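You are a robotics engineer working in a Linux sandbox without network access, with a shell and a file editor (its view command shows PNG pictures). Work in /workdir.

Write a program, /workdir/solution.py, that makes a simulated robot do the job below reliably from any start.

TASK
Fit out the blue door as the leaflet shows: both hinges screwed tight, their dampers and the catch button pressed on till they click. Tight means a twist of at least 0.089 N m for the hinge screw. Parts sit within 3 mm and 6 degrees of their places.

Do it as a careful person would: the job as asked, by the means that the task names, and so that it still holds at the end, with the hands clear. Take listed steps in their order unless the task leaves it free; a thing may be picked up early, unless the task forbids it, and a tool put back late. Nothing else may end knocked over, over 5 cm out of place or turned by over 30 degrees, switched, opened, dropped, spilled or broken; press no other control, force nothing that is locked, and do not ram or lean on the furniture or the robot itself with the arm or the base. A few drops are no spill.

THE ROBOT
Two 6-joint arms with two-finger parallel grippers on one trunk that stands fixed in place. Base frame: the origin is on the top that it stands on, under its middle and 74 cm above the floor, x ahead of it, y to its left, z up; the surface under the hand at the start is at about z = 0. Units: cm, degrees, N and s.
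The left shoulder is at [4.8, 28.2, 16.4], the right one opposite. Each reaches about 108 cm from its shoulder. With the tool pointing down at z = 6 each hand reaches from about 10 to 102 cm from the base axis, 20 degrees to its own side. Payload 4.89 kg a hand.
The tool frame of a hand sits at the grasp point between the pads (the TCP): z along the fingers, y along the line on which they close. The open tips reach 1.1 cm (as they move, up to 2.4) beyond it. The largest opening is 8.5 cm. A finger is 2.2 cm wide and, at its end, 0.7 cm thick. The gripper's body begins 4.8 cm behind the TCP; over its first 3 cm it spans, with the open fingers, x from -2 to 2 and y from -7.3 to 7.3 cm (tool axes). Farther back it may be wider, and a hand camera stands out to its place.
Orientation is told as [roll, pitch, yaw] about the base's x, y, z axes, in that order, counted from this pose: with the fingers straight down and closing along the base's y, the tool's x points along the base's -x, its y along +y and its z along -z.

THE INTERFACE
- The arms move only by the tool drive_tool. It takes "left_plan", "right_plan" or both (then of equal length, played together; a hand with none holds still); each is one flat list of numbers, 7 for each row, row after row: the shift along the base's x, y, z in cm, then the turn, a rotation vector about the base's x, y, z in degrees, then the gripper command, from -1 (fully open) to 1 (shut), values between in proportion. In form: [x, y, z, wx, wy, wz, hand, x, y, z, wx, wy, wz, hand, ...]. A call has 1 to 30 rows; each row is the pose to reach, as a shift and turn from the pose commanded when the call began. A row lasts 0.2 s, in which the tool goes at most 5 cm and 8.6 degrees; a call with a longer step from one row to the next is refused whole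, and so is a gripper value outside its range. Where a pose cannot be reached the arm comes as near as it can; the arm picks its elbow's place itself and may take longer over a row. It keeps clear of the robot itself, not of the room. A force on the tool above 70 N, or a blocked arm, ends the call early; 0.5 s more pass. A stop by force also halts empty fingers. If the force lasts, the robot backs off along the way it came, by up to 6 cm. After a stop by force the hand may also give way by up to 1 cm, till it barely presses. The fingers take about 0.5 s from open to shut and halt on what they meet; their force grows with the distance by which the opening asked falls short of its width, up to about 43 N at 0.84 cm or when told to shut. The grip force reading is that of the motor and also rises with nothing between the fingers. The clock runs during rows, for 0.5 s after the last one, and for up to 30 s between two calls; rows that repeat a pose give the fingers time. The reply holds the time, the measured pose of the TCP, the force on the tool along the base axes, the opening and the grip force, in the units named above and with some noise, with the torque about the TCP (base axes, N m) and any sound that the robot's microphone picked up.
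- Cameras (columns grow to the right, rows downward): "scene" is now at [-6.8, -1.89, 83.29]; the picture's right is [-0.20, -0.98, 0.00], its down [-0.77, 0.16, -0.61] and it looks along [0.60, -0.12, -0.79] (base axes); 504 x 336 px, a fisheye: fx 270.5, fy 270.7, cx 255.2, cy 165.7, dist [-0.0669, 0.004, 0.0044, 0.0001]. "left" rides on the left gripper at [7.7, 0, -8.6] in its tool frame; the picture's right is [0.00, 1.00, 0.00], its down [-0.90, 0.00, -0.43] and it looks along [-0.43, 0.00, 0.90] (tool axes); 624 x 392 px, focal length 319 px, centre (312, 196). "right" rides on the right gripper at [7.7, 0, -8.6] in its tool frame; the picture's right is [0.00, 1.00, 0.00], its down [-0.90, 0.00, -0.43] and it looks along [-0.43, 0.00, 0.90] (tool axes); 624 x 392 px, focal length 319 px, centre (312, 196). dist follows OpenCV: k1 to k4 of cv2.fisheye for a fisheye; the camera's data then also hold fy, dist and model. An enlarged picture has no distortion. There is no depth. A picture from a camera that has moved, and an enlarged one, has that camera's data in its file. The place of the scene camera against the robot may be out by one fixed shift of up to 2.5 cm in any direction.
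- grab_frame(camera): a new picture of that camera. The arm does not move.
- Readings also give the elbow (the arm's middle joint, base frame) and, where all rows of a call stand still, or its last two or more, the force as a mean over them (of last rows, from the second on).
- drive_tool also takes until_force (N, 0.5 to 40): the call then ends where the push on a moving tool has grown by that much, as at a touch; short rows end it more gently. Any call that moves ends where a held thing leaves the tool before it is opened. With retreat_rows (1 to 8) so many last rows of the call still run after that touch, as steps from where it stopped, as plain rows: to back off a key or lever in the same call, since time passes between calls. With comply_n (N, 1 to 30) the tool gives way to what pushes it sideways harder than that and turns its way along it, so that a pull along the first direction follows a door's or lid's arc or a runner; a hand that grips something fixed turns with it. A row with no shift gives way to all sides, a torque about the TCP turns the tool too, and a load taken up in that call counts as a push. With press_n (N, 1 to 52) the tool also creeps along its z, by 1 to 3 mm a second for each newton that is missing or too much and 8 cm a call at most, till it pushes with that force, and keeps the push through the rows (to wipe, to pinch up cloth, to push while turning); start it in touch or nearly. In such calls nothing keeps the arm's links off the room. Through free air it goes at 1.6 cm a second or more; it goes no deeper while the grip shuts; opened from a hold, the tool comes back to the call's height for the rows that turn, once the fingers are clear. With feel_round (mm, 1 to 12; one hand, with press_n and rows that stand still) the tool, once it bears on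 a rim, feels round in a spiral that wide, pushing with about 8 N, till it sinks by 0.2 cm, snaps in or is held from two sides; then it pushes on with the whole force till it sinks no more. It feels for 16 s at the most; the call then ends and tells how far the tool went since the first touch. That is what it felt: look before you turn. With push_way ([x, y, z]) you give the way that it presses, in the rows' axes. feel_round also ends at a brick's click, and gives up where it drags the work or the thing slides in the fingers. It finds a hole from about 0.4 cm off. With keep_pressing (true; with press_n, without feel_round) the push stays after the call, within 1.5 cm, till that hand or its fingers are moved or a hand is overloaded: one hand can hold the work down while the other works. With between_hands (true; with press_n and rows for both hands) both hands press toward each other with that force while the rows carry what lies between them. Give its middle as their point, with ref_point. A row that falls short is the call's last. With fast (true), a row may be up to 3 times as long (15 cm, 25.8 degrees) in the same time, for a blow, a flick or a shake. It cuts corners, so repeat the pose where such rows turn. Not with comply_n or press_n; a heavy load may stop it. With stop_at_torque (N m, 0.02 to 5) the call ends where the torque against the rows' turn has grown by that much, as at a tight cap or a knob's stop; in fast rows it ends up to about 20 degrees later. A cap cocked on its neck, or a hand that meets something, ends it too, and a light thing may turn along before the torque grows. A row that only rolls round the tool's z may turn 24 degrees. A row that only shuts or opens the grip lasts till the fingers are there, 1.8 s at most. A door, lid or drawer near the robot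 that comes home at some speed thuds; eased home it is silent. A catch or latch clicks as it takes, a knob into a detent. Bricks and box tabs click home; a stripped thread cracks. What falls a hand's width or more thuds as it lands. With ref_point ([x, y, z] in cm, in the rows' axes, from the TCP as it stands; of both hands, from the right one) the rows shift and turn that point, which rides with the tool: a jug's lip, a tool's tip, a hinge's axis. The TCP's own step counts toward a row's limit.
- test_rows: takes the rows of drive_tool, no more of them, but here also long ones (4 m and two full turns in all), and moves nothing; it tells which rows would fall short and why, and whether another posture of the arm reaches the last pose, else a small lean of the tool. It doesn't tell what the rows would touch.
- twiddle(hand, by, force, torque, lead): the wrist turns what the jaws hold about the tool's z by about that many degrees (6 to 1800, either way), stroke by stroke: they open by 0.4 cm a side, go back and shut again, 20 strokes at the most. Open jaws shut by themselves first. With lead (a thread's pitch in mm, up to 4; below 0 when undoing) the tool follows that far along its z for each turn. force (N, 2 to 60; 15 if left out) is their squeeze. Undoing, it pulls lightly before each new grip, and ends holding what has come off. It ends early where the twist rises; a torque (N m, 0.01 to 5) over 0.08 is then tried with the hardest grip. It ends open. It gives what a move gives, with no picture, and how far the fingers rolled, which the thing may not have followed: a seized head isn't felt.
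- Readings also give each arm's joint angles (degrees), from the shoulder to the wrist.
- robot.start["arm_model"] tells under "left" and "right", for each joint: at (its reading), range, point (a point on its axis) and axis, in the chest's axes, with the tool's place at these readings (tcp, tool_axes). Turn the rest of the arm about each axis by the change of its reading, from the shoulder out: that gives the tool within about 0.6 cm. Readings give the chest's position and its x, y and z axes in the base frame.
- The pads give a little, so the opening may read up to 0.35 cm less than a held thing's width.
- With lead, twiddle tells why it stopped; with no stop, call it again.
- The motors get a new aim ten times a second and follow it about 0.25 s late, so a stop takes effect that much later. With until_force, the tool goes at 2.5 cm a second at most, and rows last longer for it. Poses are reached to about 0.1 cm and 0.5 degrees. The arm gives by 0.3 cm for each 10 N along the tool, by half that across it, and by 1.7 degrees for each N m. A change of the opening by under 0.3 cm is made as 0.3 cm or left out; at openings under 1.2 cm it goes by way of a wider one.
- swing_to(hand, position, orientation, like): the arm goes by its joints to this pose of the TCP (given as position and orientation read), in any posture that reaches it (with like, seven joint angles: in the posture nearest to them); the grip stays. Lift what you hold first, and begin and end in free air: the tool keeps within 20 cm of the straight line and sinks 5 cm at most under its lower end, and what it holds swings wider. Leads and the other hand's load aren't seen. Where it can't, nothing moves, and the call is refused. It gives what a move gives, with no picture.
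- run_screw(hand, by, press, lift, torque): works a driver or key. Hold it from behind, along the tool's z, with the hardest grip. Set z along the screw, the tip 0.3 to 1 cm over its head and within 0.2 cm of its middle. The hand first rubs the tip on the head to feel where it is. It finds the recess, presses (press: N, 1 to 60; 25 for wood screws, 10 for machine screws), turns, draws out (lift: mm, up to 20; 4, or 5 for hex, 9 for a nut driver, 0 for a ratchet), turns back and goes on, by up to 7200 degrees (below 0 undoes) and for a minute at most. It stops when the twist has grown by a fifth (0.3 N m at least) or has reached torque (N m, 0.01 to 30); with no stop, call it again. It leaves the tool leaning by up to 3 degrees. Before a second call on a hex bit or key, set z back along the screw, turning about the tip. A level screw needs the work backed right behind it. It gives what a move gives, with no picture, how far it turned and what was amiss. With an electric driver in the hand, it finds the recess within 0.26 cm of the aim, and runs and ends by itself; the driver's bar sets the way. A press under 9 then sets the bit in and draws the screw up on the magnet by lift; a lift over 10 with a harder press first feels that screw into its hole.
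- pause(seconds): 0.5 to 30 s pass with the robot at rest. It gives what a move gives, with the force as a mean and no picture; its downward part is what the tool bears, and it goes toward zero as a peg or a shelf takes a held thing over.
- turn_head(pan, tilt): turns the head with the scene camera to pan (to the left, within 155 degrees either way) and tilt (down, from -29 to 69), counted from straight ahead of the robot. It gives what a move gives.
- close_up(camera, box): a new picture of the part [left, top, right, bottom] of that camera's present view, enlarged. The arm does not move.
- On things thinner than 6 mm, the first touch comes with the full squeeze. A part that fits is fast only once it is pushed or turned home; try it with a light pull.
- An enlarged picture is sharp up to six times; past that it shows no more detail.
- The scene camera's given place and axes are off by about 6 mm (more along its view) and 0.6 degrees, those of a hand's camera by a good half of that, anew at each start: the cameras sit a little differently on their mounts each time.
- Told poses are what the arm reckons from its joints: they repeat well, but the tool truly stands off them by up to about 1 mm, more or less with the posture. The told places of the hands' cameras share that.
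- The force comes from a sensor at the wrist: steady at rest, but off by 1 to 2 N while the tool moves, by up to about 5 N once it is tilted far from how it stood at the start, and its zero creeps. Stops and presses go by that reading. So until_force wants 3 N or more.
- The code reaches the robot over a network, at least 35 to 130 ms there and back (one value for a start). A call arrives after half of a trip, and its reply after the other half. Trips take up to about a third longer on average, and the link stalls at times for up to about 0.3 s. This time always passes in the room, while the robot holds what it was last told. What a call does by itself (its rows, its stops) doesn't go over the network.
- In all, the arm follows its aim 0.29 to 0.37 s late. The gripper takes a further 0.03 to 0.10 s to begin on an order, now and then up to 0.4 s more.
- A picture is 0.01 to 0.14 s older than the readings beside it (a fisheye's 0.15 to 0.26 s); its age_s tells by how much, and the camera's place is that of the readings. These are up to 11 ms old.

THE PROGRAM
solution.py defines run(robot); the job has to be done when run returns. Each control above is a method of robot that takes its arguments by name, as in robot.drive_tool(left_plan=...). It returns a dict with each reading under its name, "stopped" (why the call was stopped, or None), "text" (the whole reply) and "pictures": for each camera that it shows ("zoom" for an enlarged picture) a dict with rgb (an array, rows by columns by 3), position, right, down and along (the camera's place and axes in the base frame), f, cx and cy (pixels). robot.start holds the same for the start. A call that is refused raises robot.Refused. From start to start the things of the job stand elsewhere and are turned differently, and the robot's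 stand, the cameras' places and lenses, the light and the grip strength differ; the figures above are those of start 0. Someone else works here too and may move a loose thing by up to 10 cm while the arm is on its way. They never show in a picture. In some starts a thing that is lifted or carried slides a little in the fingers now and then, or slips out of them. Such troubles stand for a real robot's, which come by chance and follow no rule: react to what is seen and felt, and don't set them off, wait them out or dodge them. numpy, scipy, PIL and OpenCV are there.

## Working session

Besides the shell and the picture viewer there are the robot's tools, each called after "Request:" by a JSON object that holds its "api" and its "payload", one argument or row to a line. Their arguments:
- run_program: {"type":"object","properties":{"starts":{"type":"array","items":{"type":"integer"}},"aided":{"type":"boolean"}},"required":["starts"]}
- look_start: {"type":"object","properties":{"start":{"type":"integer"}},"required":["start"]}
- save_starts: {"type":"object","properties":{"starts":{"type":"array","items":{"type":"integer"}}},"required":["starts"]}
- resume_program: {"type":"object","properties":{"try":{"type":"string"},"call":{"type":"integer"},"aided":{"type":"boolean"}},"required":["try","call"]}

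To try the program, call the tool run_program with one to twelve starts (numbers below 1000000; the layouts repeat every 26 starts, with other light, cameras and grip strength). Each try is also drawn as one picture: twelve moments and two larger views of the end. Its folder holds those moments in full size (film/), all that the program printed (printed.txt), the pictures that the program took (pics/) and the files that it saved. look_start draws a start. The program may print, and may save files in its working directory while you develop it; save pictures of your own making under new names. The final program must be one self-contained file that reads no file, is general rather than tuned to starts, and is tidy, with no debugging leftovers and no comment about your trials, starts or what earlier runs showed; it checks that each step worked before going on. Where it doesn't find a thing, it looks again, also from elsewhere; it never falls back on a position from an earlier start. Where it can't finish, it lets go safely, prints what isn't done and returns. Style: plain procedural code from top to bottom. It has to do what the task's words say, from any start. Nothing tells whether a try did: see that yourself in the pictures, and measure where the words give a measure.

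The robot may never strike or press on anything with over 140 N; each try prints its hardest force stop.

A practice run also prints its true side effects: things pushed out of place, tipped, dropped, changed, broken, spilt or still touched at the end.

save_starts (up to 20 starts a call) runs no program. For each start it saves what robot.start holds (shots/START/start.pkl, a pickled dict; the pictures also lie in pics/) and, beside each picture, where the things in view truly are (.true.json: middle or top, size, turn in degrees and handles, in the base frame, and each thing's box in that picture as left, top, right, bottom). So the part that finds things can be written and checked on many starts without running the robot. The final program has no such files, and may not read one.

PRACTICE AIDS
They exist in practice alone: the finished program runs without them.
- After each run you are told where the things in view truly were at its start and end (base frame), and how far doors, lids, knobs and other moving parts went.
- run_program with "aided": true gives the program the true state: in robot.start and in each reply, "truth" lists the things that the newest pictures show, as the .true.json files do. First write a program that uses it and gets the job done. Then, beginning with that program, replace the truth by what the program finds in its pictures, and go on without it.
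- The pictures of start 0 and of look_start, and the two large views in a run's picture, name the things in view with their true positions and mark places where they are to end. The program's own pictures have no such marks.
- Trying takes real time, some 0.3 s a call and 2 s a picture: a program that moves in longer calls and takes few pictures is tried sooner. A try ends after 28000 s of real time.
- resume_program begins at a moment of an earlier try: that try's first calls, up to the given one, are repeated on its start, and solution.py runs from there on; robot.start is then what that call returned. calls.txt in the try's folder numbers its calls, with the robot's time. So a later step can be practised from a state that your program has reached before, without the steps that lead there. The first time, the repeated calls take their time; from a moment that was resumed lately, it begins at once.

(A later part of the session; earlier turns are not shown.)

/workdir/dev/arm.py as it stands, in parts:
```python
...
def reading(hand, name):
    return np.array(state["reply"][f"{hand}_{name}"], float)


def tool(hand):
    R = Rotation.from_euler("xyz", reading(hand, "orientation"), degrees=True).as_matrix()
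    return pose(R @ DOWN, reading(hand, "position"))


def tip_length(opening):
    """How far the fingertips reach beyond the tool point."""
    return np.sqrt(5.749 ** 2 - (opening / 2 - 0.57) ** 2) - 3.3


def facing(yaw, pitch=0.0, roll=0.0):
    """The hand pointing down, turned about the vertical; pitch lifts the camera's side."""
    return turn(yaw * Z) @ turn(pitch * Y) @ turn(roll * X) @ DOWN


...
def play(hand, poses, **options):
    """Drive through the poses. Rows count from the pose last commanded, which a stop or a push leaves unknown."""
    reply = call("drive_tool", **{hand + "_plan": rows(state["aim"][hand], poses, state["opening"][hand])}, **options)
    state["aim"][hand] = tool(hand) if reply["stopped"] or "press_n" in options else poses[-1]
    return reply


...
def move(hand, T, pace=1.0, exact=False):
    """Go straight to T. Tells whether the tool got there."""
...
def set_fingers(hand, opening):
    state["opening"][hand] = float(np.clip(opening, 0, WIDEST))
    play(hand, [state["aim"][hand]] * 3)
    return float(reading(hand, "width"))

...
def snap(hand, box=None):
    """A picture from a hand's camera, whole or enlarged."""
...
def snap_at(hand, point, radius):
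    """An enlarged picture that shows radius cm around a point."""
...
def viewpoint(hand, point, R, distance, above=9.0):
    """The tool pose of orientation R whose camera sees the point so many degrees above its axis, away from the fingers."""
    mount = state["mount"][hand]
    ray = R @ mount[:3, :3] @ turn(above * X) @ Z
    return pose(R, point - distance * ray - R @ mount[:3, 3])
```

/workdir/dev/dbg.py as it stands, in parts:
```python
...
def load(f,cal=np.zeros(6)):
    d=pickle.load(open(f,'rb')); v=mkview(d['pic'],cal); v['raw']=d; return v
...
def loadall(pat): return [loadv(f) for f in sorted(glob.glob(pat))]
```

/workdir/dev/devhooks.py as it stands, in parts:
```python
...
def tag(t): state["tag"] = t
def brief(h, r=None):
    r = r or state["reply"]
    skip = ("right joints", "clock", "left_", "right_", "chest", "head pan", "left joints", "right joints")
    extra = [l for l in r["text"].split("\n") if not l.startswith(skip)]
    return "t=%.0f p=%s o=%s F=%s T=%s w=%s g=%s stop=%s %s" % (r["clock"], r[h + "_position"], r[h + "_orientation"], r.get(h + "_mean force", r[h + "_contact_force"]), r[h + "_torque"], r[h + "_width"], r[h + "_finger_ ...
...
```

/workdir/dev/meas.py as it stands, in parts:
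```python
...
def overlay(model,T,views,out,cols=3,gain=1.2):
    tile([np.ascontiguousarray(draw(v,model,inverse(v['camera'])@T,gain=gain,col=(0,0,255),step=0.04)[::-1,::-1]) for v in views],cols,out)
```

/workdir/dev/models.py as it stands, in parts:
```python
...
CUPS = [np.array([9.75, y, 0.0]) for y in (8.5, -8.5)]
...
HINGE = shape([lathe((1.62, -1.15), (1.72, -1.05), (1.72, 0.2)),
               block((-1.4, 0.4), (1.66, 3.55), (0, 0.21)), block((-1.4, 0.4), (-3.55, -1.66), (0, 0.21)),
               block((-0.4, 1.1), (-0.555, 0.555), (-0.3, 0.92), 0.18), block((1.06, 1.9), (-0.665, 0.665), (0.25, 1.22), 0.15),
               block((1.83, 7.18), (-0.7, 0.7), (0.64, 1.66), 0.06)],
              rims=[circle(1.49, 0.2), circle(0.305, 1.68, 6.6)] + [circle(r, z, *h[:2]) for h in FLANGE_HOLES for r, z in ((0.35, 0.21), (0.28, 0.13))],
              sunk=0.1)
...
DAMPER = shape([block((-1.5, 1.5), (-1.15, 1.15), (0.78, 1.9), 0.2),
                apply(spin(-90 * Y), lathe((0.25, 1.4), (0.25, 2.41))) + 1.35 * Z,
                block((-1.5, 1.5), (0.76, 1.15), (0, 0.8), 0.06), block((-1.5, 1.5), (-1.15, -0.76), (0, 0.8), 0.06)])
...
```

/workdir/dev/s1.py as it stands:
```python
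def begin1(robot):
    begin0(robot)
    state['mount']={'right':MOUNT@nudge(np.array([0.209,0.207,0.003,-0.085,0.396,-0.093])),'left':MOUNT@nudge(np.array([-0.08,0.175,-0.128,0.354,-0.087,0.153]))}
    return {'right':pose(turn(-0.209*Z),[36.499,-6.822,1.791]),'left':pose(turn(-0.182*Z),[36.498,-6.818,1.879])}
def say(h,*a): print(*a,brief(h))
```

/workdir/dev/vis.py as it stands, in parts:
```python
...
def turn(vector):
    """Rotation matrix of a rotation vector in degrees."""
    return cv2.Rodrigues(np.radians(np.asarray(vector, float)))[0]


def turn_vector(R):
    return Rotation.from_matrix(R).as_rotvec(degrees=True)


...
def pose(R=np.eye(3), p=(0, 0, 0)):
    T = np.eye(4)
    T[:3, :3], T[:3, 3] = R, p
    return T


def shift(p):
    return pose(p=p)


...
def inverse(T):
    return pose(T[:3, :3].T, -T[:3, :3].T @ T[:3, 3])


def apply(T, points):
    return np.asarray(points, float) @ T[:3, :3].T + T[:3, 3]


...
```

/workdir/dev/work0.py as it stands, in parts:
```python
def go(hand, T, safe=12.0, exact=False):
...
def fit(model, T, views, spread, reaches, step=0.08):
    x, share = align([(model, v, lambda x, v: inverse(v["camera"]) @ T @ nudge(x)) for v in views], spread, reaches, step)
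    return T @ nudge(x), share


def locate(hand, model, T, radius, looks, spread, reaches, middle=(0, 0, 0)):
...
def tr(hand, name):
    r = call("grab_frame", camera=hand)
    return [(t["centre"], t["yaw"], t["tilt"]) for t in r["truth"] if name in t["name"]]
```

```bash
cd /workdir/dev; for f in e7 e9 e11 e12; do echo "## $f"; cat $f.py; done; cat dbg.py meas.py show.py mont.py; ls ../runs
```

```text
## e7
def run(robot):
    begin0(robot)
    D=pose(turn(0*Z),[36.5,-6.8,1.8])
    for h in OTHER:
        T=tool(h); T[2,3]=37; move(h,T)
    move('left',pose(facing(0),[36,32,37])); move('right',pose(facing(0),[44,-38,33]))
    Dr=calibrate('right',D); move('right',pose(facing(0),[40,-42,30]))
    Dl=calibrate('left',D)
    print('Dr',Dr.tolist(),'\nDl',Dl.tolist())
    h='left'; tag('hinge')
    H=pose(turn(168*Z)@turn(18*Y),[28,17,1.9])@shift([-2.72,0,-.25])
    H,sh=locate(h,HINGE,H,5,[(168-360+20,10),(-100,-10),(100,-10)],(1,1,1,10,10,10),[1,.7,.5,.3,.2,.12,.08,.05],(2.5,0,0)); print(H,sh)
    G=pose(DOWN,[3.0,0,0.6+tip_length(1.4)])
    set_fingers(h,3.0)
    print(go(h,H@G@shift([0,0,-4])), move(h,H@G,exact=True), brief(h))
    set_fingers(h,0); print(brief(h))
    held=inverse(tool(h))@H
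    move(h,shift([0,0,5])@tool(h)); print(brief(h))
    tag('held'); v=snap(h)
    H2,sh=fit(HINGE,tool(h)@held,[v],(.1,.1,.1,2,2,2),[.3,.2,.12,.08,.05]); print(inverse(tool(h)@held)@H2,sh)
    held=inverse(tool(h))@H2
    goal=Dl@shift(CUPS[1])
    print(go(h,shift([0,0,1.5])@goal@inverse(held),exact=True)); 
    v=snap(h)
    H2,sh=fit(HINGE,tool(h)@held,[v],(.1,.1,.1,2,2,2),[.3,.2,.12,.08,.05]); print(inverse(tool(h)@held)@H2,sh)
    held=inverse(tool(h))@H2
    for z in (1.3,1.1,.9,.7,.4,.2,0,-.1):
        r=play(h,[shift([0,0,z])@goal@inverse(held)]*3,until_force=8); print(z,brief(h))
        if r['stopped']: break
    snap(h)
    set_fingers(h,3); print(brief(h))
    move(h,shift([0,0,5])@tool(h))
    tag('placed')
    H3,sh=locate(h,HINGE,goal,5,[(0,10),(80,-10),(-80,-10)],(.3,.3,.3,4,4,4),[.5,.3,.2,.12,.08,.05],(2.5,0,0)); print(inverse(goal)@H3,sh)
    print(tr(h,'hinge'))
    move(h,pose(facing(0),[36,32,30]))
## e9
def run(robot):
    D=begin1(robot)['right']; h='right'; tag('screw')
    S=shift([45,-32.8,2.15])
    S,sh=locate(h,SCREW,S,1.2,[(0,-20),(80,-25),(-80,-25)],(.3,.3,.3,4,4,.01),[.3,.2,.12,.08,.05]); print(S,sh)
    set_fingers(h,2.0)
    G=pose(facing(0),S[:3,3]+[0,0,0.08+tip_length(.88)])
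    print(go(h,shift([0,0,3])@G),move(h,G,exact=True)); say(h)
    set_fingers(h,0); say(h)
    held=inverse(tool(h))@S
    move(h,shift([0,0,3])@G); tag('held'); v=snap_at(h,apply(tool(h)@held,[0,0,-.4]),1.5)
    S2,sh=fit(SCREW,tool(h)@held,[v],(.05,.05,.05,2,2,.01),[.2,.12,.08,.05]); print(inverse(tool(h)@held)@S2,sh)
    held=inverse(tool(h))@S2; print(held)
    hole=D@shift(CUPS[1]+FLANGE_HOLES[1])
    A=pose(facing(90),hole[:3,3]); A[:3,3]-=A[:3,:3]@held[:3,3]
    print(go(h,shift([0,0,1.7])@A,exact=True)); snap_at(h,hole[:3,3],1.5)
    for z in (1.5,1.3,1.2,1.1,1.0,.9,.8,.7):
        r=play(h,[shift([0,0,z])@A]*3,until_force=6); say(h,z,(inverse(hole)@tool(h)@held)[:3,3])
        if r['stopped']: break
    snap_at(h,hole[:3,3],1.5)
## e11
def upright(axis):
    c=np.cross(Z,axis); return turn(c/max(np.linalg.norm(c),1e-9)*angle(Z,axis))
def run(robot):
    D=begin1(robot)['right']; h='right'; tag('screw')
    P=np.array([42.7,-40.3,1.25]); views=[]
    for yaw,pitch in [(0,13),(80,-20),(-80,-20)]:
        go(h,viewpoint(h,P,facing(yaw,pitch),19,12),safe=9); views.append(snap_at(h,P,1.3))
    fits=[fit(SCREW,pose(upright(turn(a*Z)@turn(79*Y)@Z),P)@shift([0,0,.38]),views,(.2,.2,.1,15,15,.01),[.3,.2,.12,.08,.05]) for a in range(0,360,30)]
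    S,sh=max(fits,key=lambda f:f[1]); print(S,np.round([f[1] for f in fits],2))
    axis=S[:3,2]; az=np.degrees(np.arctan2(axis[1],axis[0])); print(az,angle(axis,Z))
    th=55; R=facing(az,th)
    c=apply(S,[0,0,.16]); up=c[2]-0.9-0.1
    tipz=tip_length(.88)
    G=pose(R,c-up*Z-R@[-1.1,0,tipz])
    print(call('test_rows',right_plan=rows(tool(h),[shift([0,0,10])@G,G],2))['text'][:300])
    set_fingers(h,1.8)
    print(go(h,shift([0,0,2])@G,safe=14),move(h,G,exact=True)); say(h); tag('held'); snap_at(h,c,1.6)
    set_fingers(h,0); say(h)
    held=inverse(tool(h))@S; print(held)
    move(h,shift([0,0,3])@G); v=snap_at(h,apply(tool(h)@held,[0,0,-.4]),1.5)
    S2,sh=fit(SCREW,tool(h)@held,[v],(.05,.05,.05,4,4,.01),[.2,.12,.08,.05]); print(inverse(tool(h)@held)@S2,sh)
    held=inverse(tool(h))@S2
    hole=D@shift(CUPS[1]+FLANGE_HOLES[1])
    def at(yaw,z):
        R=facing(yaw); a=R@held[:3,2]; R=upright(a).T@R
        return pose(R,hole[:3,3]+z*Z-R@held[:3,3])
    print(go(h,at(60,1.9),exact=True)); v=snap_at(h,hole[:3,3]+.9*Z,1.5)
    S2,sh=fit(SCREW,tool(h)@held,[v],(.05,.05,.05,4,4,.01),[.2,.12,.08,.05]); print(inverse(tool(h)@held)@S2,sh)
    for z in (1.5,1.3,1.2,1.1):
        r=play(h,[at(60,z)]*3,until_force=6); say(h,z,(inverse(hole)@tool(h)@held)[:3,3])
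        if r['stopped']: break
    snap_at(h,hole[:3,3]+.7*Z,1.5)
    print('held',held.tolist())
## e12
def run(robot):
    D=begin1(robot)['right']; h='right'; tag('screw')
    hole=D@shift(CUPS[1]+FLANGE_HOLES[1])
    def tr1():
        r=call('grab_frame',camera=h)
        t=min([t for t in r['truth'] if 'screw' in t['name']],key=lambda t:np.linalg.norm(np.array(t['centre'])-hole[:3,3]))
        return t['centre'],t['yaw'],t['tilt'],[t['centre'] for t in r['truth'] if 'door' in t['name']]
    print(tr1()); set_fingers(h,1.6); print(tr1()); snap_at(h,hole[:3,3]+.7*Z,1.5)
    move(h,shift([0,0,3])@tool(h)); print(tr1())
    S,sh=locate(h,SCREW,hole@shift([0,0,1.256]),1.5,[(0,-20),(80,-25),(-100,-25)],(.1,.1,.1,4,4,.01),[.2,.12,.08,.05],(0,0,-.3)); print(inverse(hole)@S,sh)
    p=S[:3,3]+[0,0,0.06+tip_length(.88)]
    set_fingers(h,1.4); go(h,pose(facing(140),p+2*Z)); move(h,pose(facing(140),p),exact=True)
    for k in range(4):
        set_fingers(h,0); say(h,'grip')
        play(h,[pose(facing(140-20*i),p-0.05*i/5*Z) for i in range(1,6)]); say(h,tr1()); p=p-0.05*Z
        set_fingers(h,1.4)
        play(h,[pose(facing(40+20*i),p) for i in range(1,6)])
    snap_at(h,hole[:3,3]+.7*Z,1.5)
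import pickle, numpy as np, cv2
from vis import *
np.set_printoptions(suppress=True,linewidth=200,precision=3)
def mkview(p,cal=np.zeros(6)):
    A=np.stack([p['right'],p['down'],p['along']],1); U,_,V=np.linalg.svd(A)
    told=pose(U@V,p['position'])
    return dict(told=told,camera=told@nudge(cal),f=p['f'],centre=np.array([p['cx'],p['cy']]),rgb=p['rgb'],tones=tones(p['rgb']),slopes={})
def load(f,cal=np.zeros(6)):
    d=pickle.load(open(f,'rb')); v=mkview(d['pic'],cal); v['raw']=d; return v
def draw(view,model,T,im=None,col=(0,255,0),step=0.06,up=1,gain=1.0):
    if im is None: im=cv2.resize(np.clip(view['rgb'][...,::-1]*float(gain),0,255).astype(np.uint8),None,fx=up,fy=up,interpolation=cv2.INTER_CUBIC)
    pts,n,d=contour(model,T,view,step)
    for u in pixels(view,apply(T,pts)):
        u=(u+0.5)*up-0.5
        x,y=int(round(u[0])),int(round(u[1]))
        im[y:y+1+(up>1),x:x+1+(up>1)]=col
    return im
def tile(ims,cols,out,sc=1.0):
    h=max(i.shape[0] for i in ims); w=max(i.shape[1] for i in ims)
    ims=[np.pad(i,((0,h-i.shape[0]),(0,w-i.shape[1]),(0,0))) for i in ims]
    while len(ims)%cols: ims.append(ims[0]*0)
    m=np.vstack([np.hstack(ims[i:i+cols]) for i in range(0,len(ims),cols)])
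    if sc!=1: m=cv2.resize(m,None,fx=sc,fy=sc,interpolation=cv2.INTER_AREA)
    cv2.imwrite(out,m)
def loadv(f):
    d=pickle.load(open(f,'rb')); d['rgb']=cv2.imdecode(d['jpg'],1)[...,::-1].copy(); d['tones']=tones(d['rgb']); d['slopes']={}; d['file']=f; return d
import glob
def loadall(pat): return [loadv(f) for f in sorted(glob.glob(pat))]
from dbg import *
def score(model,T,views,w=0.03):
    tot=0;n=0
    for v in views:
        Tc=inverse(v['camera'])@T
        p,nr,d=contour(model,Tc,v,0.04)
        if not len(p): continue
        s=apply(Tc,p); uv=pixels(v,s); sc=np.median(s[:,2])/v['f']
        o,wt=find_edges(v,uv,nr,d,max(3*w/sc,3))
        tot+=(wt*np.exp(-0.5*(o*sc/w)**2)).max(1).sum()-0.25*len(p); n+=len(p)
    return tot
def fit(model,T,views,reaches,spread=(1,1,1,10,10,10),step=0.05):
    x,sh=align([(model,v,lambda x,v:inverse(v['camera'])@T@nudge(x)) for v in views],spread,reaches,step=step)
    return T@nudge(x),sh
def tune(make,P,T,views,keys,span=0.15,n=7,w=0.03):
    for k in keys:
        c=P[k]+np.linspace(-span,span,2*n+1)
        s=[score(make({**P,k:x}),T,views,w) for x in c]
        P[k]=round(float(c[int(np.argmax(s))]),3)
    return P
def overlay(model,T,views,out,cols=3,gain=1.2):
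    tile([np.ascontiguousarray(draw(v,model,inverse(v['camera'])@T,gain=gain,col=(0,0,255),step=0.04)[::-1,::-1]) for v in views],cols,out)
import sys,os
from dbg import *
out=sys.argv[1]; cols=int(sys.argv[2]); fs=sys.argv[3:]
ims=[]
for f in fs:
    v=loadv(f); im=np.clip(v['rgb'][...,::-1]*float(os.environ.get('GAIN',1.3)),0,255).astype(np.uint8)
    if not os.environ.get('NOFLIP'): im=np.ascontiguousarray(im[::-1,::-1])
    cv2.putText(im,os.path.basename(f)[:-4],(4,14),0,0.45,(0,255,255),1); ims.append(im)
tile(ims,cols,out,float(os.environ.get('SC',1)))
import sys,cv2,numpy as np
# usage: mont.py out cols files...  (flips pictures so that +x is up unless NOFLIP)
import os
out=sys.argv[1]; cols=int(sys.argv[2]); fs=sys.argv[3:]
sc=float(os.environ.get('SC',1))
a=[]
for f in fs:
    x=cv2.imread(f if f.endswith('.png') or f.endswith('.jpg') else f+'.png')
    if x is None: print('missing',f); continue
    if not os.environ.get('NOFLIP'): x=x[::-1,::-1]
    x=cv2.resize(np.ascontiguousarray(x),(int(624*sc),int(392*sc)),interpolation=cv2.INTER_AREA)
    cv2.putText(x,os.path.basename(f),(4,14),0,0.45,(0,255,255),1)
    a.append(x)
while len(a)%cols: a.append(a[0]*0)
cv2.imwrite(out,np.vstack([np.hstack(a[i:i+cols]) for i in range(0,len(a),cols)]))
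003_start0
004_start0
005_start26
005_start27
005_start28
005_start29
005_start30
005_start31
005_start32
005_start33
005_start34
005_start35
005_start36
005_start37
006_start38
006_start39
006_start40
006_start41
006_start42
006_start43
006_start44
006_start45
006_start46
006_start47
006_start48
006_start49
007_start50
007_start51
008_start0
009_start0
009_start10
009_start3
010_start0
010_start3
010_start8
011_start0
012_start1
013_start1
014_start1
015_start1
016_start1
017_start1
018_start1
019_start1
020_start1
021_start1
022_start1
023_start1
024_start1
025_start0
025_start10
025_start11
025_start12
025_start2
025_start3
025_start4
025_start5
025_start6
025_start7
025_start8
025_start9
026_start1
027_start1
```

View /workdir/start0/pics/000_scene.png

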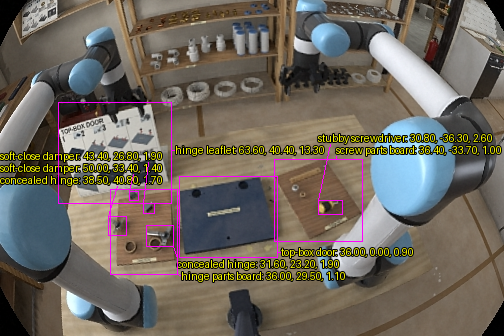

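```bash
cd /workdir; python -c "
import json
for s in [27]:
    d=json.load(open(f'data/{s}/seen.json'))
    print(json.dumps(d)[:4000])
"; ls data/27; cat runs/019_start1/calls.txt | tail -5; cat runs/013_start1/calls.txt | tail -3
```

```text
[{"name": "top-box door", "centre": [36.5, -6.8, 0.9], "size": [29.8, 24.0, 1.8], "yaw": -90.0, "tilt": 0, "foot_top_z": [0.0, 1.8]}, {"name": "concealed hinge", "centre": [21.4, 30.2, 1.7], "size": [7.1, 8.9, 2.8], "yaw": 41.0, "tilt": 27, "foot_top_z": [-1.9, 5.2]}, {"name": "concealed hinge", "centre": [28.0, 17.0, 1.9], "size": [7.1, 8.9, 2.8], "yaw": 78.0, "tilt": 18, "foot_top_z": [-0.9, 4.7]}, {"name": "hinge screw", "centre": [43.7, -24.2, 1.2], "size": [0.9, 0.9, 1.7], "yaw": 156.0, "tilt": 79, "foot_top_z": [0.5, 2.0]}, {"name": "hinge screw", "centre": [45.0, -32.8, 1.8], "size": [0.9, 0.9, 1.7], "yaw": -90.0, "tilt": 0, "foot_top_z": [0.9, 2.6]}, {"name": "hinge screw", "centre": [52.8, -19.7, 0.3], "size": [0.9, 0.9, 1.7], "yaw": -6.0, "tilt": 79, "foot_top_z": [-0.4, 1.1]}, {"name": "hinge screw", "centre": [42.7, -40.3, 1.2], "size": [0.9, 0.9, 1.7], "yaw": -105.0, "tilt": 79, "foot_top_z": [0.5, 2.0]}, {"name": "soft-close damper", "centre": [40.8, 24.3, 1.9], "size": [2.3, 3.9, 1.9], "yaw": -73.0, "tilt": 0, "foot_top_z": [0.9, 2.8]}, {"name": "soft-close damper", "centre": [39.5, 16.9, 1.9], "size": [2.3, 3.9, 1.9], "yaw": 111.0, "tilt": 0, "foot_top_z": [0.9, 2.8]}, {"name": "catch button", "centre": [42.2, -30.4, 1.9], "size": [2.0, 2.0, 1.9], "yaw": -177.0, "tilt": 0, "foot_top_z": [0.9, 2.8]}, {"name": "hinge leaflet", "centre": [62.7, 30.4, 13.3], "size": [42.0, 19.3, 26.5], "yaw": -89.0, "tilt": 0, "foot_top_z": [0.0, 26.5]}, {"name": "screw parts board", "centre": [36.0, -34.5, 1.0], "size": [22.0, 27.0,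 2.0], "yaw": -90.0, "tilt": 0, "foot_top_z": [0.0, 2.0]}, {"name": "stubby screwdriver", "centre": [30.0, -36.0, 2.6], "size": [9.5, 3.6, 3.3], "yaw": -90.0, "tilt": 0, "foot_top_z": [0.9, 4.2], "handles": [[30.0, -33.4, 2.5]]}, {"name": "hinge parts board", "centre": [33.9, 25.4, 1.1], "size": [22.0, 27.0, 2.1], "yaw": -93.0, "tilt": 0, "foot_top_z": [0.0, 2.1]}]
button0a.pkl
button0a.png
calls.txt
damper0a.pkl
damper0a.png
damper1a.pkl
damper1a.png
driver0a.pkl
driver0a.png
film
film.png
hinge0a.pkl
hinge0a.png
hinge1a.pkl
hinge1a.png
pics
printed.txt
screw0a.pkl
screw0a.png
screw1a.pkl
screw1a.png
screw2a.pkl
screw2a.png
screw3a.pkl
screw3a.png
seen.json
sl0.pkl
sl0.png
solution.py
sr0.pkl
sr0.png
sr1.pkl
sr1.png
sr2.pkl
sr2.png
sr3.pkl
sr3.png
147 407.6 s grab_frame
148 407.7 s close_up
149 442.0 s twiddle
150 442.0 s grab_frame
151 442.1 s close_up
96 173.0 s close_up
97 173.3 s grab_frame
98 177.2 s drive_tool
```

```bash
cd /workdir/dev; cat > e13.py <<'EOF'
def run(robot):
    Ds=begin1(robot); tag('damper')
    h='right'; set_fingers(h,3); move(h,shift([0,0,12])@tool(h)); move(h,pose(facing(0),[40,-42,30]))
    h='left'; D=Ds[h]
    M=pose(turn((111+90)*Z),[39.5,16.9,0.9])@shift([.45,0,0])
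    M,sh=locate(h,DAMPER,M,3,[(0,10),(80,-15),(-80,-15)],(.3,.3,.1,2,2,5),[.5,.3,.2,.12,.08,.05],(0,0,1)); print(M,sh)
    G=pose(facing(180),[0,0,0.9+tip_length(2.3)])
    set_fingers(h,3.6)
    print(go(h,M@G@shift([0,0,-4])), move(h,M@G,exact=True), brief(h))
    set_fingers(h,0); say(h)
    held=inverse(tool(h))@M
    move(h,shift([0,0,5])@tool(h)); tag('held'); v=snap_at(h,apply(tool(h)@held,[0,0,1]),3)
    M2,sh=fit(DAMPER,tool(h)@held,[v],(.1,.1,.1,2,2,2),[.3,.2,.12,.08,.05]); print(inverse(tool(h)@held)@M2,sh)
    held=inverse(tool(h))@M2
    H=D@shift(CUPS[1]); tag('hinge')
    goal=H@shift([4.5,0,.88])
    print(go(h,shift([0,0,4])@goal@inverse(held),exact=True)); v=snap(h)
    print(tr(h,'hinge'),tr(h,'door'))
    print('held',held.tolist())
EOF
cat vis.py models.py arm.py devhooks.py work0.py s1.py e13.py > ../solution.py
```

```text
(no output)
```

Request:
{"api": "resume_program", "payload": {
  "try": "019_start1",
  "call": 145,
  "aided": true
}}

```text
start 1: the program ran to its end; ended at 416 s after 28 calls; force stops 0; side effects: topbox damper1 is still touched; picture: runs/028_start1/film.png
truly, at the start (base frame, cm): top-box door middle [36.5, -6.8, 0.9], turned -90.0 degrees; concealed hinge middle [21.4, 30.2, 1.7], turned 41.0 degrees; concealed hinge middle [28.0, 17.0, 1.9], turned 78.0 degrees; hinge screw middle [43.7, -24.2, 1.2], turned 156.0 degrees; hinge screw middle [45.0, -32.8, 1.8], turned -90.0 degrees; hinge screw middle [52.8, -19.7, 0.3], turned -6.0 degrees; hinge screw middle [42.7, -40.3, 1.2], turned -105.0 degrees; soft-close damper middle [40.8, 24.3, 1.9], turned -73.0 degrees; soft-close damper middle [39.5, 16.9, 1.9], turned 111.0 degrees; catch button middle [42.2, -30.4, 1.9], turned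 -177.0 degrees; screw parts board middle [36.0, -34.5, 1.0], turned -90.0 degrees; stubby screwdriver middle [30.0, -36.0, 2.6], turned -90.0 degrees; hinge leaflet middle [62.7, 30.4, 13.3], turned -89.0 degrees; hinge parts board middle [33.9, 25.4, 1.1], turned -93.0 degrees
truly, at the end (base frame, cm): top-box door middle [36.5, -6.6, 0.9], turned -90.0 degrees; concealed hinge middle [21.4, 30.5, 1.7], turned 42.0 degrees; concealed hinge middle [49.0, -15.0, 2.1], turned -90.0 degrees; hinge screw middle [43.7, -24.2, 1.2], turned 156.0 degrees; hinge screw middle [45.7, -17.7, 1.6], turned 56.0 degrees; hinge screw middle [52.8, -19.7, 0.3], turned -6.0 degrees; hinge screw middle [42.7, -40.3, 1.2], turned -105.0 degrees; soft-close damper middle [40.8, 24.4, 1.9], turned -73.0 degrees; soft-close damper middle [50.3, -15.3, 7.8], turned -90.0 degrees; catch button middle [42.2, -30.4, 1.9], turned -177.0 degrees; screw parts board middle [36.0, -34.5, 1.0], turned -90.0 degrees; stubby screwdriver middle [30.0, -36.0, 2.6], turned -90.0 degrees
[[-0.935  0.356 -0.012 38.969]
 [-0.356 -0.934  0.013 16.887]
 [-0.007  0.017  1.     0.889]
 [ 0.     0.     0.     1.   ]] 0.6159148951264625
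True True t=401 p=[38.91, 16.99, 4.21] o=[-0.8, -0.3, 20.9] F=[1.01, -0.6, -0.52] T=[0.04, 0.06, 0.02] w=3.61 g=0.0 stop=None []
t=403 p=[38.91, 16.99, 4.21] o=[-0.8, -0.3, 20.9] F=[0.38, -0.4, 0.16] T=[0.06, 0.08, 0.02] w=2.28 g=46.2 stop=None []
[[ 1.     0.003 -0.01  -0.078]
 [-0.003  1.    -0.009 -0.071]
 [ 0.01   0.009  1.    -0.022]
 [ 0.     0.     0.     1.   ]] 0.5105571069664278
True
[([21.4, 30.5, 1.7], 42.0, 27), ([49.0, -15.0, 2.1], -90.0, 0), ([43.7, -24.2, 1.2], 156.0, 79), ([45.7, -17.7, 1.6], 56.0, 0), ([52.8, -19.7, 0.3], -6.0, 79)] [([36.5, -6.6, 0.9], -90.0, 0)]
held [[0.9999583071866412, 0.0037220604484281155, -0.008338474347536822, -0.0787814418722661], [0.0038224517721419226, -0.9999200162002521, 0.012056121454979574, 4.415741094820902e-05], [-0.00829293379184539, -0.012087492217404593, -0.9998925541181998, 3.344286374179509], [0.0, 0.0, 0.0, 1.0]]
```

```bash
cd /workdir/dev; tail -2 ../runs/028_start1/calls.txt; cat > e14.py <<'EOF'
def run(robot):
    Ds=begin1(robot); tag('hinge')
    h='left'; D=Ds[h]
    held=np.array([[0.9999583071866412, 0.0037220604484281155, -0.008338474347536822, -0.0787814418722661], [0.0038224517721419226, -0.9999200162002521, 0.012056121454979574, 4.415741094820902e-05], [-0.00829293379184539, -0.012087492217404593, -0.9998925541181998, 3.344286374179509], [0.0, 0.0, 0.0, 1.0]])
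    H=D@shift(CUPS[1])@shift([0,.3,0])
    vs=[]
    for yaw,pitch in [(-175,10),(-110,0),(-60,0)]:
        if go(h,viewpoint(h,apply(H,[2.5,0,0]),facing(yaw,pitch),21,15),safe=12): vs.append(snap_at(h,apply(H,[2.5,0,0]),5))
    H,sh=fit(HINGE,H,vs,(.3,.3,.05,.5,.5,2),[.5,.3,.2,.12,.08,.05]); print(H,sh)
    goal=H@shift([4.5,0,.88])
    print(go(h,shift([0,0,1.5])@goal@inverse(held),exact=True)); v=snap(h)
    for z in (1.0,.8,.6,.5,.4,.3,.2,.1,0,-.1,-.2,-.4,-.6,-.8,-1.0):
        r=play(h,[shift([0,0,z])@goal@inverse(held)]*3); say(h,z,(inverse(goal)@tool(h)@held)[:3,3])
        print(tr(h,'damper'),tr(h,'door'))
        if r['stopped'] or reading(h,'contact_force')[2]>30: break
    snap(h)
EOF
cat vis.py models.py arm.py devhooks.py work0.py s1.py e14.py > ../solution.py
```

```text
172 416.4 s grab_frame
173 416.5 s grab_frame
```

Request:
{"api": "resume_program", "payload": {
  "try": "028_start1",
  "call": 173,
  "aided": true
}}

```text
start 1: the program ran to its end; ended at 452 s after 57 calls; force stops 0; side effects: topbox damper1 is still touched; picture: runs/029_start1/film.png
truly, at the start (base frame, cm): top-box door middle [36.5, -6.8, 0.9], turned -90.0 degrees; concealed hinge middle [21.4, 30.2, 1.7], turned 41.0 degrees; concealed hinge middle [28.0, 17.0, 1.9], turned 78.0 degrees; hinge screw middle [43.7, -24.2, 1.2], turned 156.0 degrees; hinge screw middle [45.0, -32.8, 1.8], turned -90.0 degrees; hinge screw middle [52.8, -19.7, 0.3], turned -6.0 degrees; hinge screw middle [42.7, -40.3, 1.2], turned -105.0 degrees; soft-close damper middle [40.8, 24.3, 1.9], turned -73.0 degrees; soft-close damper middle [39.5, 16.9, 1.9], turned 111.0 degrees; catch button middle [42.2, -30.4, 1.9], turned -177.0 degrees; screw parts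 board middle [36.0, -34.5, 1.0], turned -90.0 degrees; stubby screwdriver middle [30.0, -36.0, 2.6], turned -90.0 degrees; hinge leaflet middle [62.7, 30.4, 13.3], turned -89.0 degrees; hinge parts board middle [33.9, 25.4, 1.1], turned -93.0 degrees
truly, at the end (base frame, cm): top-box door middle [36.6, -6.7, 0.9], turned -90.0 degrees; concealed hinge middle [49.1, -15.1, 2.1], turned -90.0 degrees; hinge screw middle [43.7, -24.2, 1.2], turned 156.0 degrees; hinge screw middle [45.8, -17.7, 1.6], turned 56.0 degrees; hinge screw middle [52.8, -19.7, 0.3], turned -6.0 degrees; hinge screw middle [42.7, -40.3, 1.2], turned -105.0 degrees; soft-close damper middle [50.4, -15.1, 3.7], turned -90.0 degrees; catch button middle [42.2, -30.4, 1.9], turned -177.0 degrees; screw parts board middle [36.0, -34.5, 1.0], turned -90.0 degrees; stubby screwdriver middle [30.0, -36.0, 2.6], turned -90.0 degrees; hinge parts board middle [33.8, 25.6, 1.1], turned -94.0 degrees
6.5, -6.6, 0.9], -90.0, 0)]
0.3 [ 0.004 -0.017  0.291] t=439 p=[50.91, -15.08, 6.3] o=[-0.2, -1.4, -179.5] F=[0.15, -0.32, 0.04] T=[0.07, -0.01, 0.01] w=2.28 g=45.4 stop=None []
[([40.8, 24.4, 1.9], -73.0, 0), ([50.4, -15.1, 3.9], -90.0, 1)] [([36.6, -6.7, 0.9], -90.0, 0)]
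0.2 [0.015 0.011 0.191] t=441 p=[50.92, -15.05, 6.2] o=[-0.2, -1.4, -179.5] F=[0.17, -0.29, 0.22] T=[0.02, 0.02, 0.02] w=2.28 g=46.0 stop=None []
[([40.8, 24.4, 1.9], -73.0, 0), ([50.4, -15.1, 3.8], -90.0, 1)] [([36.6, -6.7, 0.9], -90.0, 0)]
0.1 [0.021 0.011 0.181] t=442 p=[50.92, -15.05, 6.19] o=[-0.2, -1.3, -179.5] F=[0.15, -0.27, 2.58] T=[0.0, -0.01, 0.02] w=2.28 g=45.8 stop=None []
[([40.8, 24.4, 1.9], -73.0, 0), ([50.4, -15.1, 3.8], -90.0, 1)] [([36.6, -6.7, 0.9], -90.0, 0)]
0 [0.031 0.001 0.171] t=444 p=[50.93, -15.06, 6.18] o=[-0.2, -1.3, -179.5] F=[-0.18, 0.03, 5.03] T=[0.05, 0.0, 0.01] w=2.28 g=45.9 stop=None []
[([40.8, 24.4, 1.9], -73.0, 0), ([50.4, -15.1, 3.8], -90.0, 1)] [([36.6, -6.7, 0.9], -90.0, 0)]
-0.1 [ 0.041 -0.009  0.161] t=445 p=[50.94, -15.07, 6.17] o=[-0.2, -1.3, -179.5] F=[-0.91, 0.62, 7.19] T=[0.1, 0.03, 0.0] w=2.28 g=45.8 stop=None []
[([40.8, 24.4, 1.9], -73.0, 0), ([50.4, -15.1, 3.8], -90.0, 1)] [([36.6, -6.7, 0.9], -90.0, 0)]
-0.2 [ 0.041 -0.009  0.161] t=446 p=[50.94, -15.07, 6.17] o=[-0.2, -1.3, -179.5] F=[-1.51, 1.33, 9.39] T=[0.13, -0.01, 0.0] w=2.28 g=46.4 stop=None []
[([40.8, 24.4, 1.9], -73.0, 0), ([50.4, -15.1, 3.8], -90.0, 1)] [([36.6, -6.7, 0.9], -90.0, 0)]
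-0.4 [ 0.051 -0.01   0.151] t=448 p=[50.95, -15.07, 6.16] o=[-0.2, -1.3, -179.5] F=[-2.39, 2.28, 13.36] T=[0.14, 0.02, -0.01] w=2.28 g=45.8 stop=None []
[([40.8, 24.4, 1.9], -73.0, 0), ([50.5, -15.1, 3.8], -90.0, 1)] [([36.6, -6.7, 0.9], -90.0, 0)]
-0.6 [ 0.051 -0.009  0.151] t=449 p=[50.95, -15.07, 6.16] o=[-0.2, -1.3, -179.6] F=[-3.41, 3.24, 17.58] T=[0.16, 0.09, -0.02] w=2.28 g=46.0 stop=None []
[([40.8, 24.4, 1.9], -73.0, 0), ([50.5, -15.1, 3.8], -90.0, 1)] [([36.6, -6.7, 0.9], -90.0, 0)]
-0.8 [ 0.062 -0.02   0.142] t=451 p=[50.96, -15.08, 6.15] o=[-0.2, -1.3, -179.6] F=[-4.38, 4.26, 21.81] T=[0.17, 0.17, -0.03] w=2.28 g=45.8 stop=None []
[([40.8, 24.4, 1.9], -73.0, 0), ([50.5, -15.1, 3.8], -90.0, 1)] [([36.6, -6.7, 0.9], -90.0, 0)]
-1.0 [ 0.006 -0.025  0.05 ] t=452 p=[50.88, -15.09, 6.06] o=[-0.3, -0.9, -179.6] F=[-6.16, 5.09, 24.46] T=[0.27, -0.1, -0.01] w=2.28 g=45.9 stop=None ['heard: snap']
[([40.8, 24.4, 1.9], -73.0, 0), ([50.4, -15.1, 3.7], -90.0, 0)] [([36.6, -6.7, 0.9], -90.0, 0)]
```

```bash
cd /workdir; head -c 2500 runs/029_start1/printed.txt; cat runs/029_start1/calls.txt | sed -n 174,205p; cd dev; python show.py /tmp/a.png 2 ../runs/029_start1/v*.pkl
```

```text
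[[  1.     -0.001   0.014  46.23 ]
 [  0.001   1.     -0.018 -15.037]
 [ -0.014   0.018   1.      1.852]
 [  0.      0.      0.      1.   ]] 0.29407700288480276
True
1.0 [ 0.024 -0.005  0.981] t=432 p=[50.94, -15.08, 6.99] o=[-0.2, -1.4, -179.5] F=[0.42, -0.34, 0.11] T=[0.03, 0.05, 0.02] w=2.28 g=46.1 stop=None []
[([40.8, 24.4, 1.9], -73.0, 0), ([50.5, -15.1, 4.6], -90.0, 1)] [([36.5, -6.6, 0.9], -90.0, 0)]
0.8 [ 0.047 -0.018  0.782] t=434 p=[50.96, -15.09, 6.79] o=[-0.2, -1.4, -179.5] F=[0.36, -0.14, 0.25] T=[0.05, 0.02, 0.01] w=2.28 g=46.0 stop=None []
[([40.8, 24.4, 1.9], -73.0, 0), ([50.5, -15.1, 4.4], -90.0, 1)] [([36.5, -6.6, 0.9], -90.0, 0)]
0.6 [0.064 0.036 0.691] t=435 p=[50.97, -15.04, 6.7] o=[-0.3, -1.3, -179.4] F=[0.2, 1.77, 3.05] T=[0.15, -0.01, 0.03] w=2.28 g=45.8 stop=None []
[([40.8, 24.4, 1.9], -73.0, 0), ([50.5, -15.0, 4.3], -89.0, 1)] [([36.5, -6.6, 0.9], -90.0, 0)]
0.5 [-0.039  0.042  0.48 ] t=437 p=[50.87, -15.03, 6.49] o=[-0.3, -1.4, -179.6] F=[0.45, 1.34, 0.43] T=[0.16, 0.01, -0.03] w=2.28 g=45.8 stop=None []
[([40.8, 24.4, 1.9], -73.0, 0), ([50.4, -15.0, 4.1], -90.0, 1)] [([36.5, -6.6, 0.9], -90.0, 0)]
0.4 [0.002 0.007 0.391] t=438 p=[50.91, -15.07, 6.4] o=[-0.4, -1.4, -179.6] F=[-0.35, 2.81, 1.42] T=[0.12, 0.03, -0.04] w=2.28 g=46.3 stop=None []
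[([40.8, 24.4, 1.9], -73.0, 0), ([50.4, -15.1, 4.0], -90.0, 1)] [([36.5, -6.6, 0.9], -90.0, 0)]
0.3 [ 0.004 -0.017  0.291] t=439 p=[50.91, -15.08, 6.3] o=[-0.2, -1.4, -179.5] F=[0.15, -0.32, 0.04] T=[0.07, -0.01, 0.01] w=2.28 g=45.4 stop=None []
[([40.8, 24.4, 1.9], -73.0, 0), ([50.4, -15.1, 3.9], -90.0, 1)] [([36.6, -6.7, 0.9], -90.0, 0)]
0.2 [0.015 0.011 0.191] t=441 p=[50.92, -15.05, 6.2] o=[-0.2, -1.4, -179.5] F=[0.17, -0.29, 0.22] T=[0.02, 0.02, 0.02] w=2.28 g=46.0 stop=None []
[([40.8, 24.4, 1.9], -73.0, 0), ([50.4, -15.1, 3.8], -90.0, 1)] [([36.6, -6.7, 0.9], -90.0, 0)]
0.1 [0.021 0.011 0.181] t=442 p=[50.92, -15.05, 6.19] o=[-0.2, -1.3, -179.5] F=[0.15, -0.27, 2.58] T=[0.0, -0.01, 0.02] w=2.28 g=45.8 stop=None []
[([40.8, 24.4, 1.9], -73.0, 0), ([50.4, -15.1, 3.8], -90.0, 1)] [([36.6, -6.7, 0.9], -90.0, 0)]
0 [0.031 0.001 0.171] t=444 p=[50.93, -15.06, 6.18] o=[-0.2, -1.3, -179.5] F=[-0.18, 0.03, 5.03] T=[0.05, 0.0, 0.01] w=2.28 g=45.9 stop=None []
[([40.8, 24.4, 1.9], -73.0, 0), ([50.4, -15.1, 3.8], -90.0, 1)] [([36.6, -6.7, 0.9], -90.0, 0)]
-0.1 [ 0.041 -0.009  0.161] t=445 p=[50.94, -15.07, 6.17] o=[-0.2, -1.3, -179.5] F=[-0.91, 0.62, 7.19] T=[0.1, 0.03, 0.0] w=2.28 g=45.8 stop=174 416.5 s grab_frame
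175 417.8 s drive_tool
176 419.3 s drive_tool
177 419.4 s close_up
178 422.5 s drive_tool
179 422.5 s close_up
180 425.1 s drive_tool
181 425.1 s close_up
182 429.5 s drive_tool
183 431.0 s drive_tool
184 431.1 s grab_frame
185 432.4 s drive_tool
186 432.4 s grab_frame
187 432.5 s grab_frame
188 433.8 s drive_tool
189 433.8 s grab_frame
190 433.9 s grab_frame
191 435.2 s drive_tool
192 435.2 s grab_frame
193 435.3 s grab_frame
194 436.6 s drive_tool
195 436.6 s grab_frame
196 436.7 s grab_frame
197 438.0 s drive_tool
198 438.0 s grab_frame
199 438.1 s grab_frame
200 439.4 s drive_tool
201 439.4 s grab_frame
202 439.5 s grab_frame
203 440.8 s drive_tool
204 440.9 s grab_frame
205 440.9 s grab_frame
```

View /tmp/a.png

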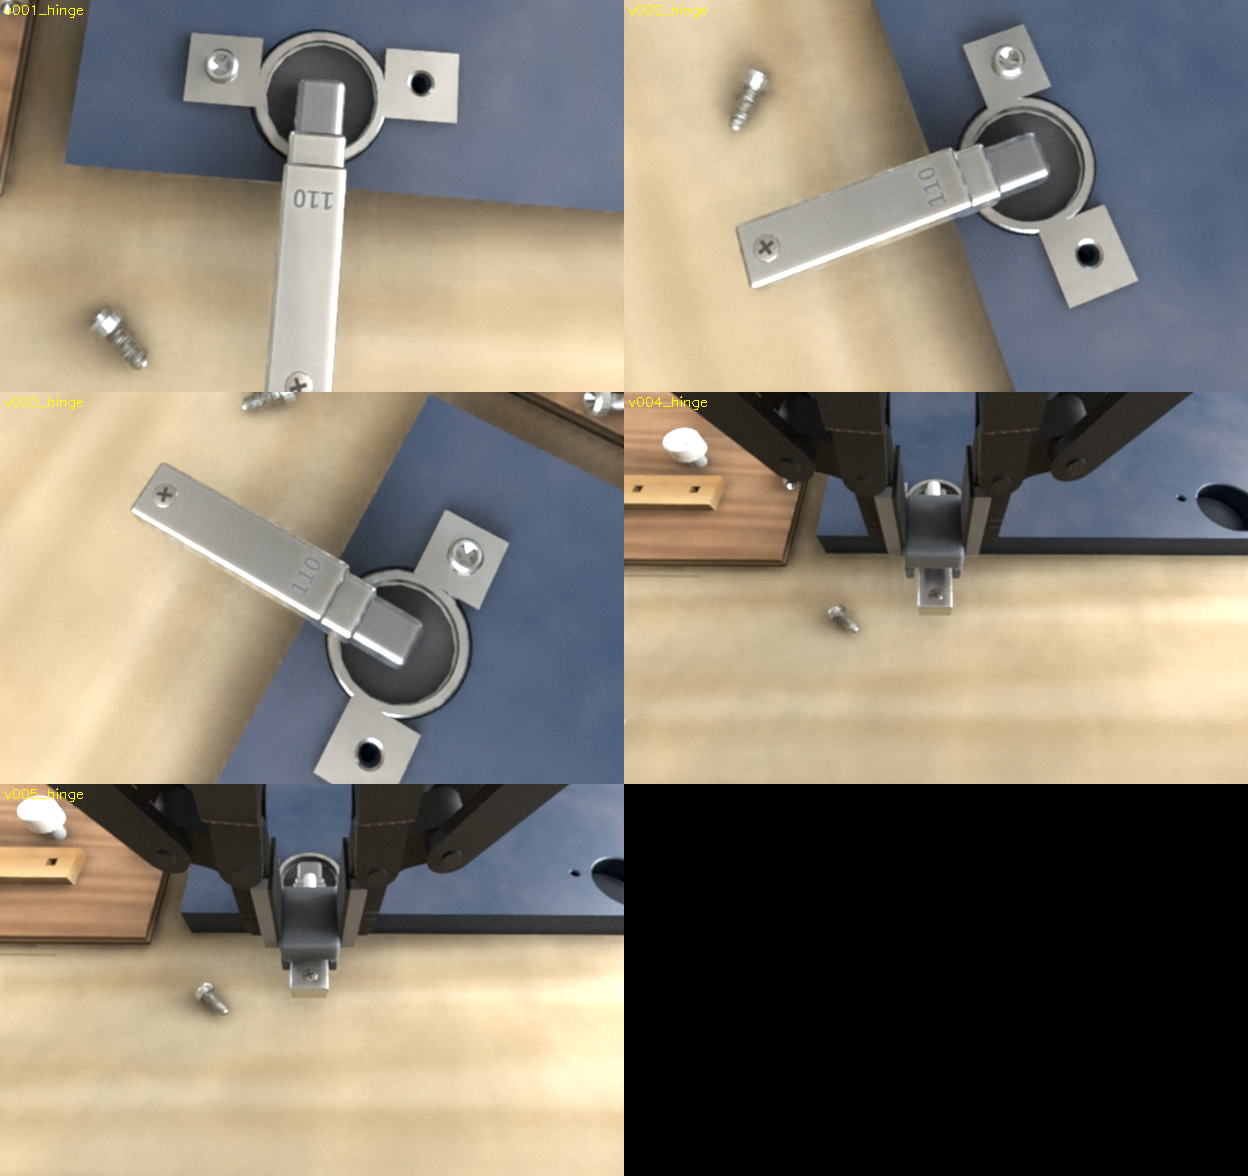

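```bash
cd /workdir/dev; cat > t.py <<'EOF'
from meas import *
exec(open('models.py').read())
vs=loadall('../runs/029_start1/v00[123]*.pkl')
H=shift([46.23,-15.037,1.852])
for sp in [(.3,.3,.05,.5,.5,2),(.3,.3,.3,3,3,3)]:
    T,sh=fit(HINGE,H,vs,[.5,.3,.2,.12,.08,.05],sp); print(T,sh)
overlay(HINGE,T,vs,'/tmp/a.png',2)
for v in vs:
    T1,sh=fit(HINGE,T,[v],[.3,.2,.12,.08,.05],(.3,.3,.3,3,3,3)); print(T1[:3,3],turn_vector(T1[:3,:3]),sh, v['tool'][:3,3])
EOF
OMP_NUM_THREADS=1 python t.py
cat > e15.py <<'EOF'
def run(robot):
    Ds=begin1(robot); tag('hinge')
    h='left'
    held=np.array([[0.9999583071866412, 0.0037220604484281155, -0.008338474347536822, -0.0787814418722661], [0.0038224517721419226, -0.9999200162002521, 0.012056121454979574, 4.415741094820902e-05], [-0.00829293379184539, -0.012087492217404593, -0.9998925541181998, 3.344286374179509], [0.0, 0.0, 0.0, 1.0]])
    H=pose(np.eye(3),[46.3,-15.08,1.83])
    for X_ in XS:
        goal=H@shift([X_,0,.88])
        move(h,shift([0,0,1.2])@goal@inverse(held),exact=True)
        move(h,shift([0,0,.3])@goal@inverse(held))
        r=play(h,[shift([0,0,.3-.15*i])@goal@inverse(held) for i in range(1,12)]); say(h,X_,(inverse(goal)@tool(h)@held)[:3,3])
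        if 'snap' in r['text']: break
    print({k:v for k,v in r.items() if k not in('text','truth','pictures')})
    print(tr(h,'damper'),tr(h,'hinge')[:2])
    set_fingers(h,3.6); move(h,shift([0,0,3])@tool(h))
    print(tr(h,'damper'),tr(h,'hinge')[:2])
XS=[5.9,5.6,5.4,5.2,5.1,5.0,4.9,4.8,4.7,4.6]
EOF
cat vis.py models.py arm.py devhooks.py work0.py s1.py e15.py > ../solution.py
```

```text
[[  1.     -0.001   0.017  46.228]
 [  0.001   1.     -0.019 -15.036]
 [ -0.017   0.019   1.      1.848]
 [  0.      0.      0.      1.   ]] 0.29705426774417454
[[  1.     -0.001   0.021  46.227]
 [  0.001   1.     -0.022 -15.035]
 [ -0.021   0.022   1.      1.848]
 [  0.      0.      0.      1.   ]] 0.29730040669530355
[ 46.242 -15.035   1.999] [-1.464  0.928  0.381] 0.455526000595889 [ 42.9  -15.67  12.84]
[ 46.26  -15.028   1.939] [1.164 1.071 0.108] 0.3946276332303995 [ 47.5  -18.75  13.7 ]
[ 46.22  -14.98    2.001] [1.229 1.301 0.114] 0.4152161911101281 [ 50.73 -18.35  13.72]
```

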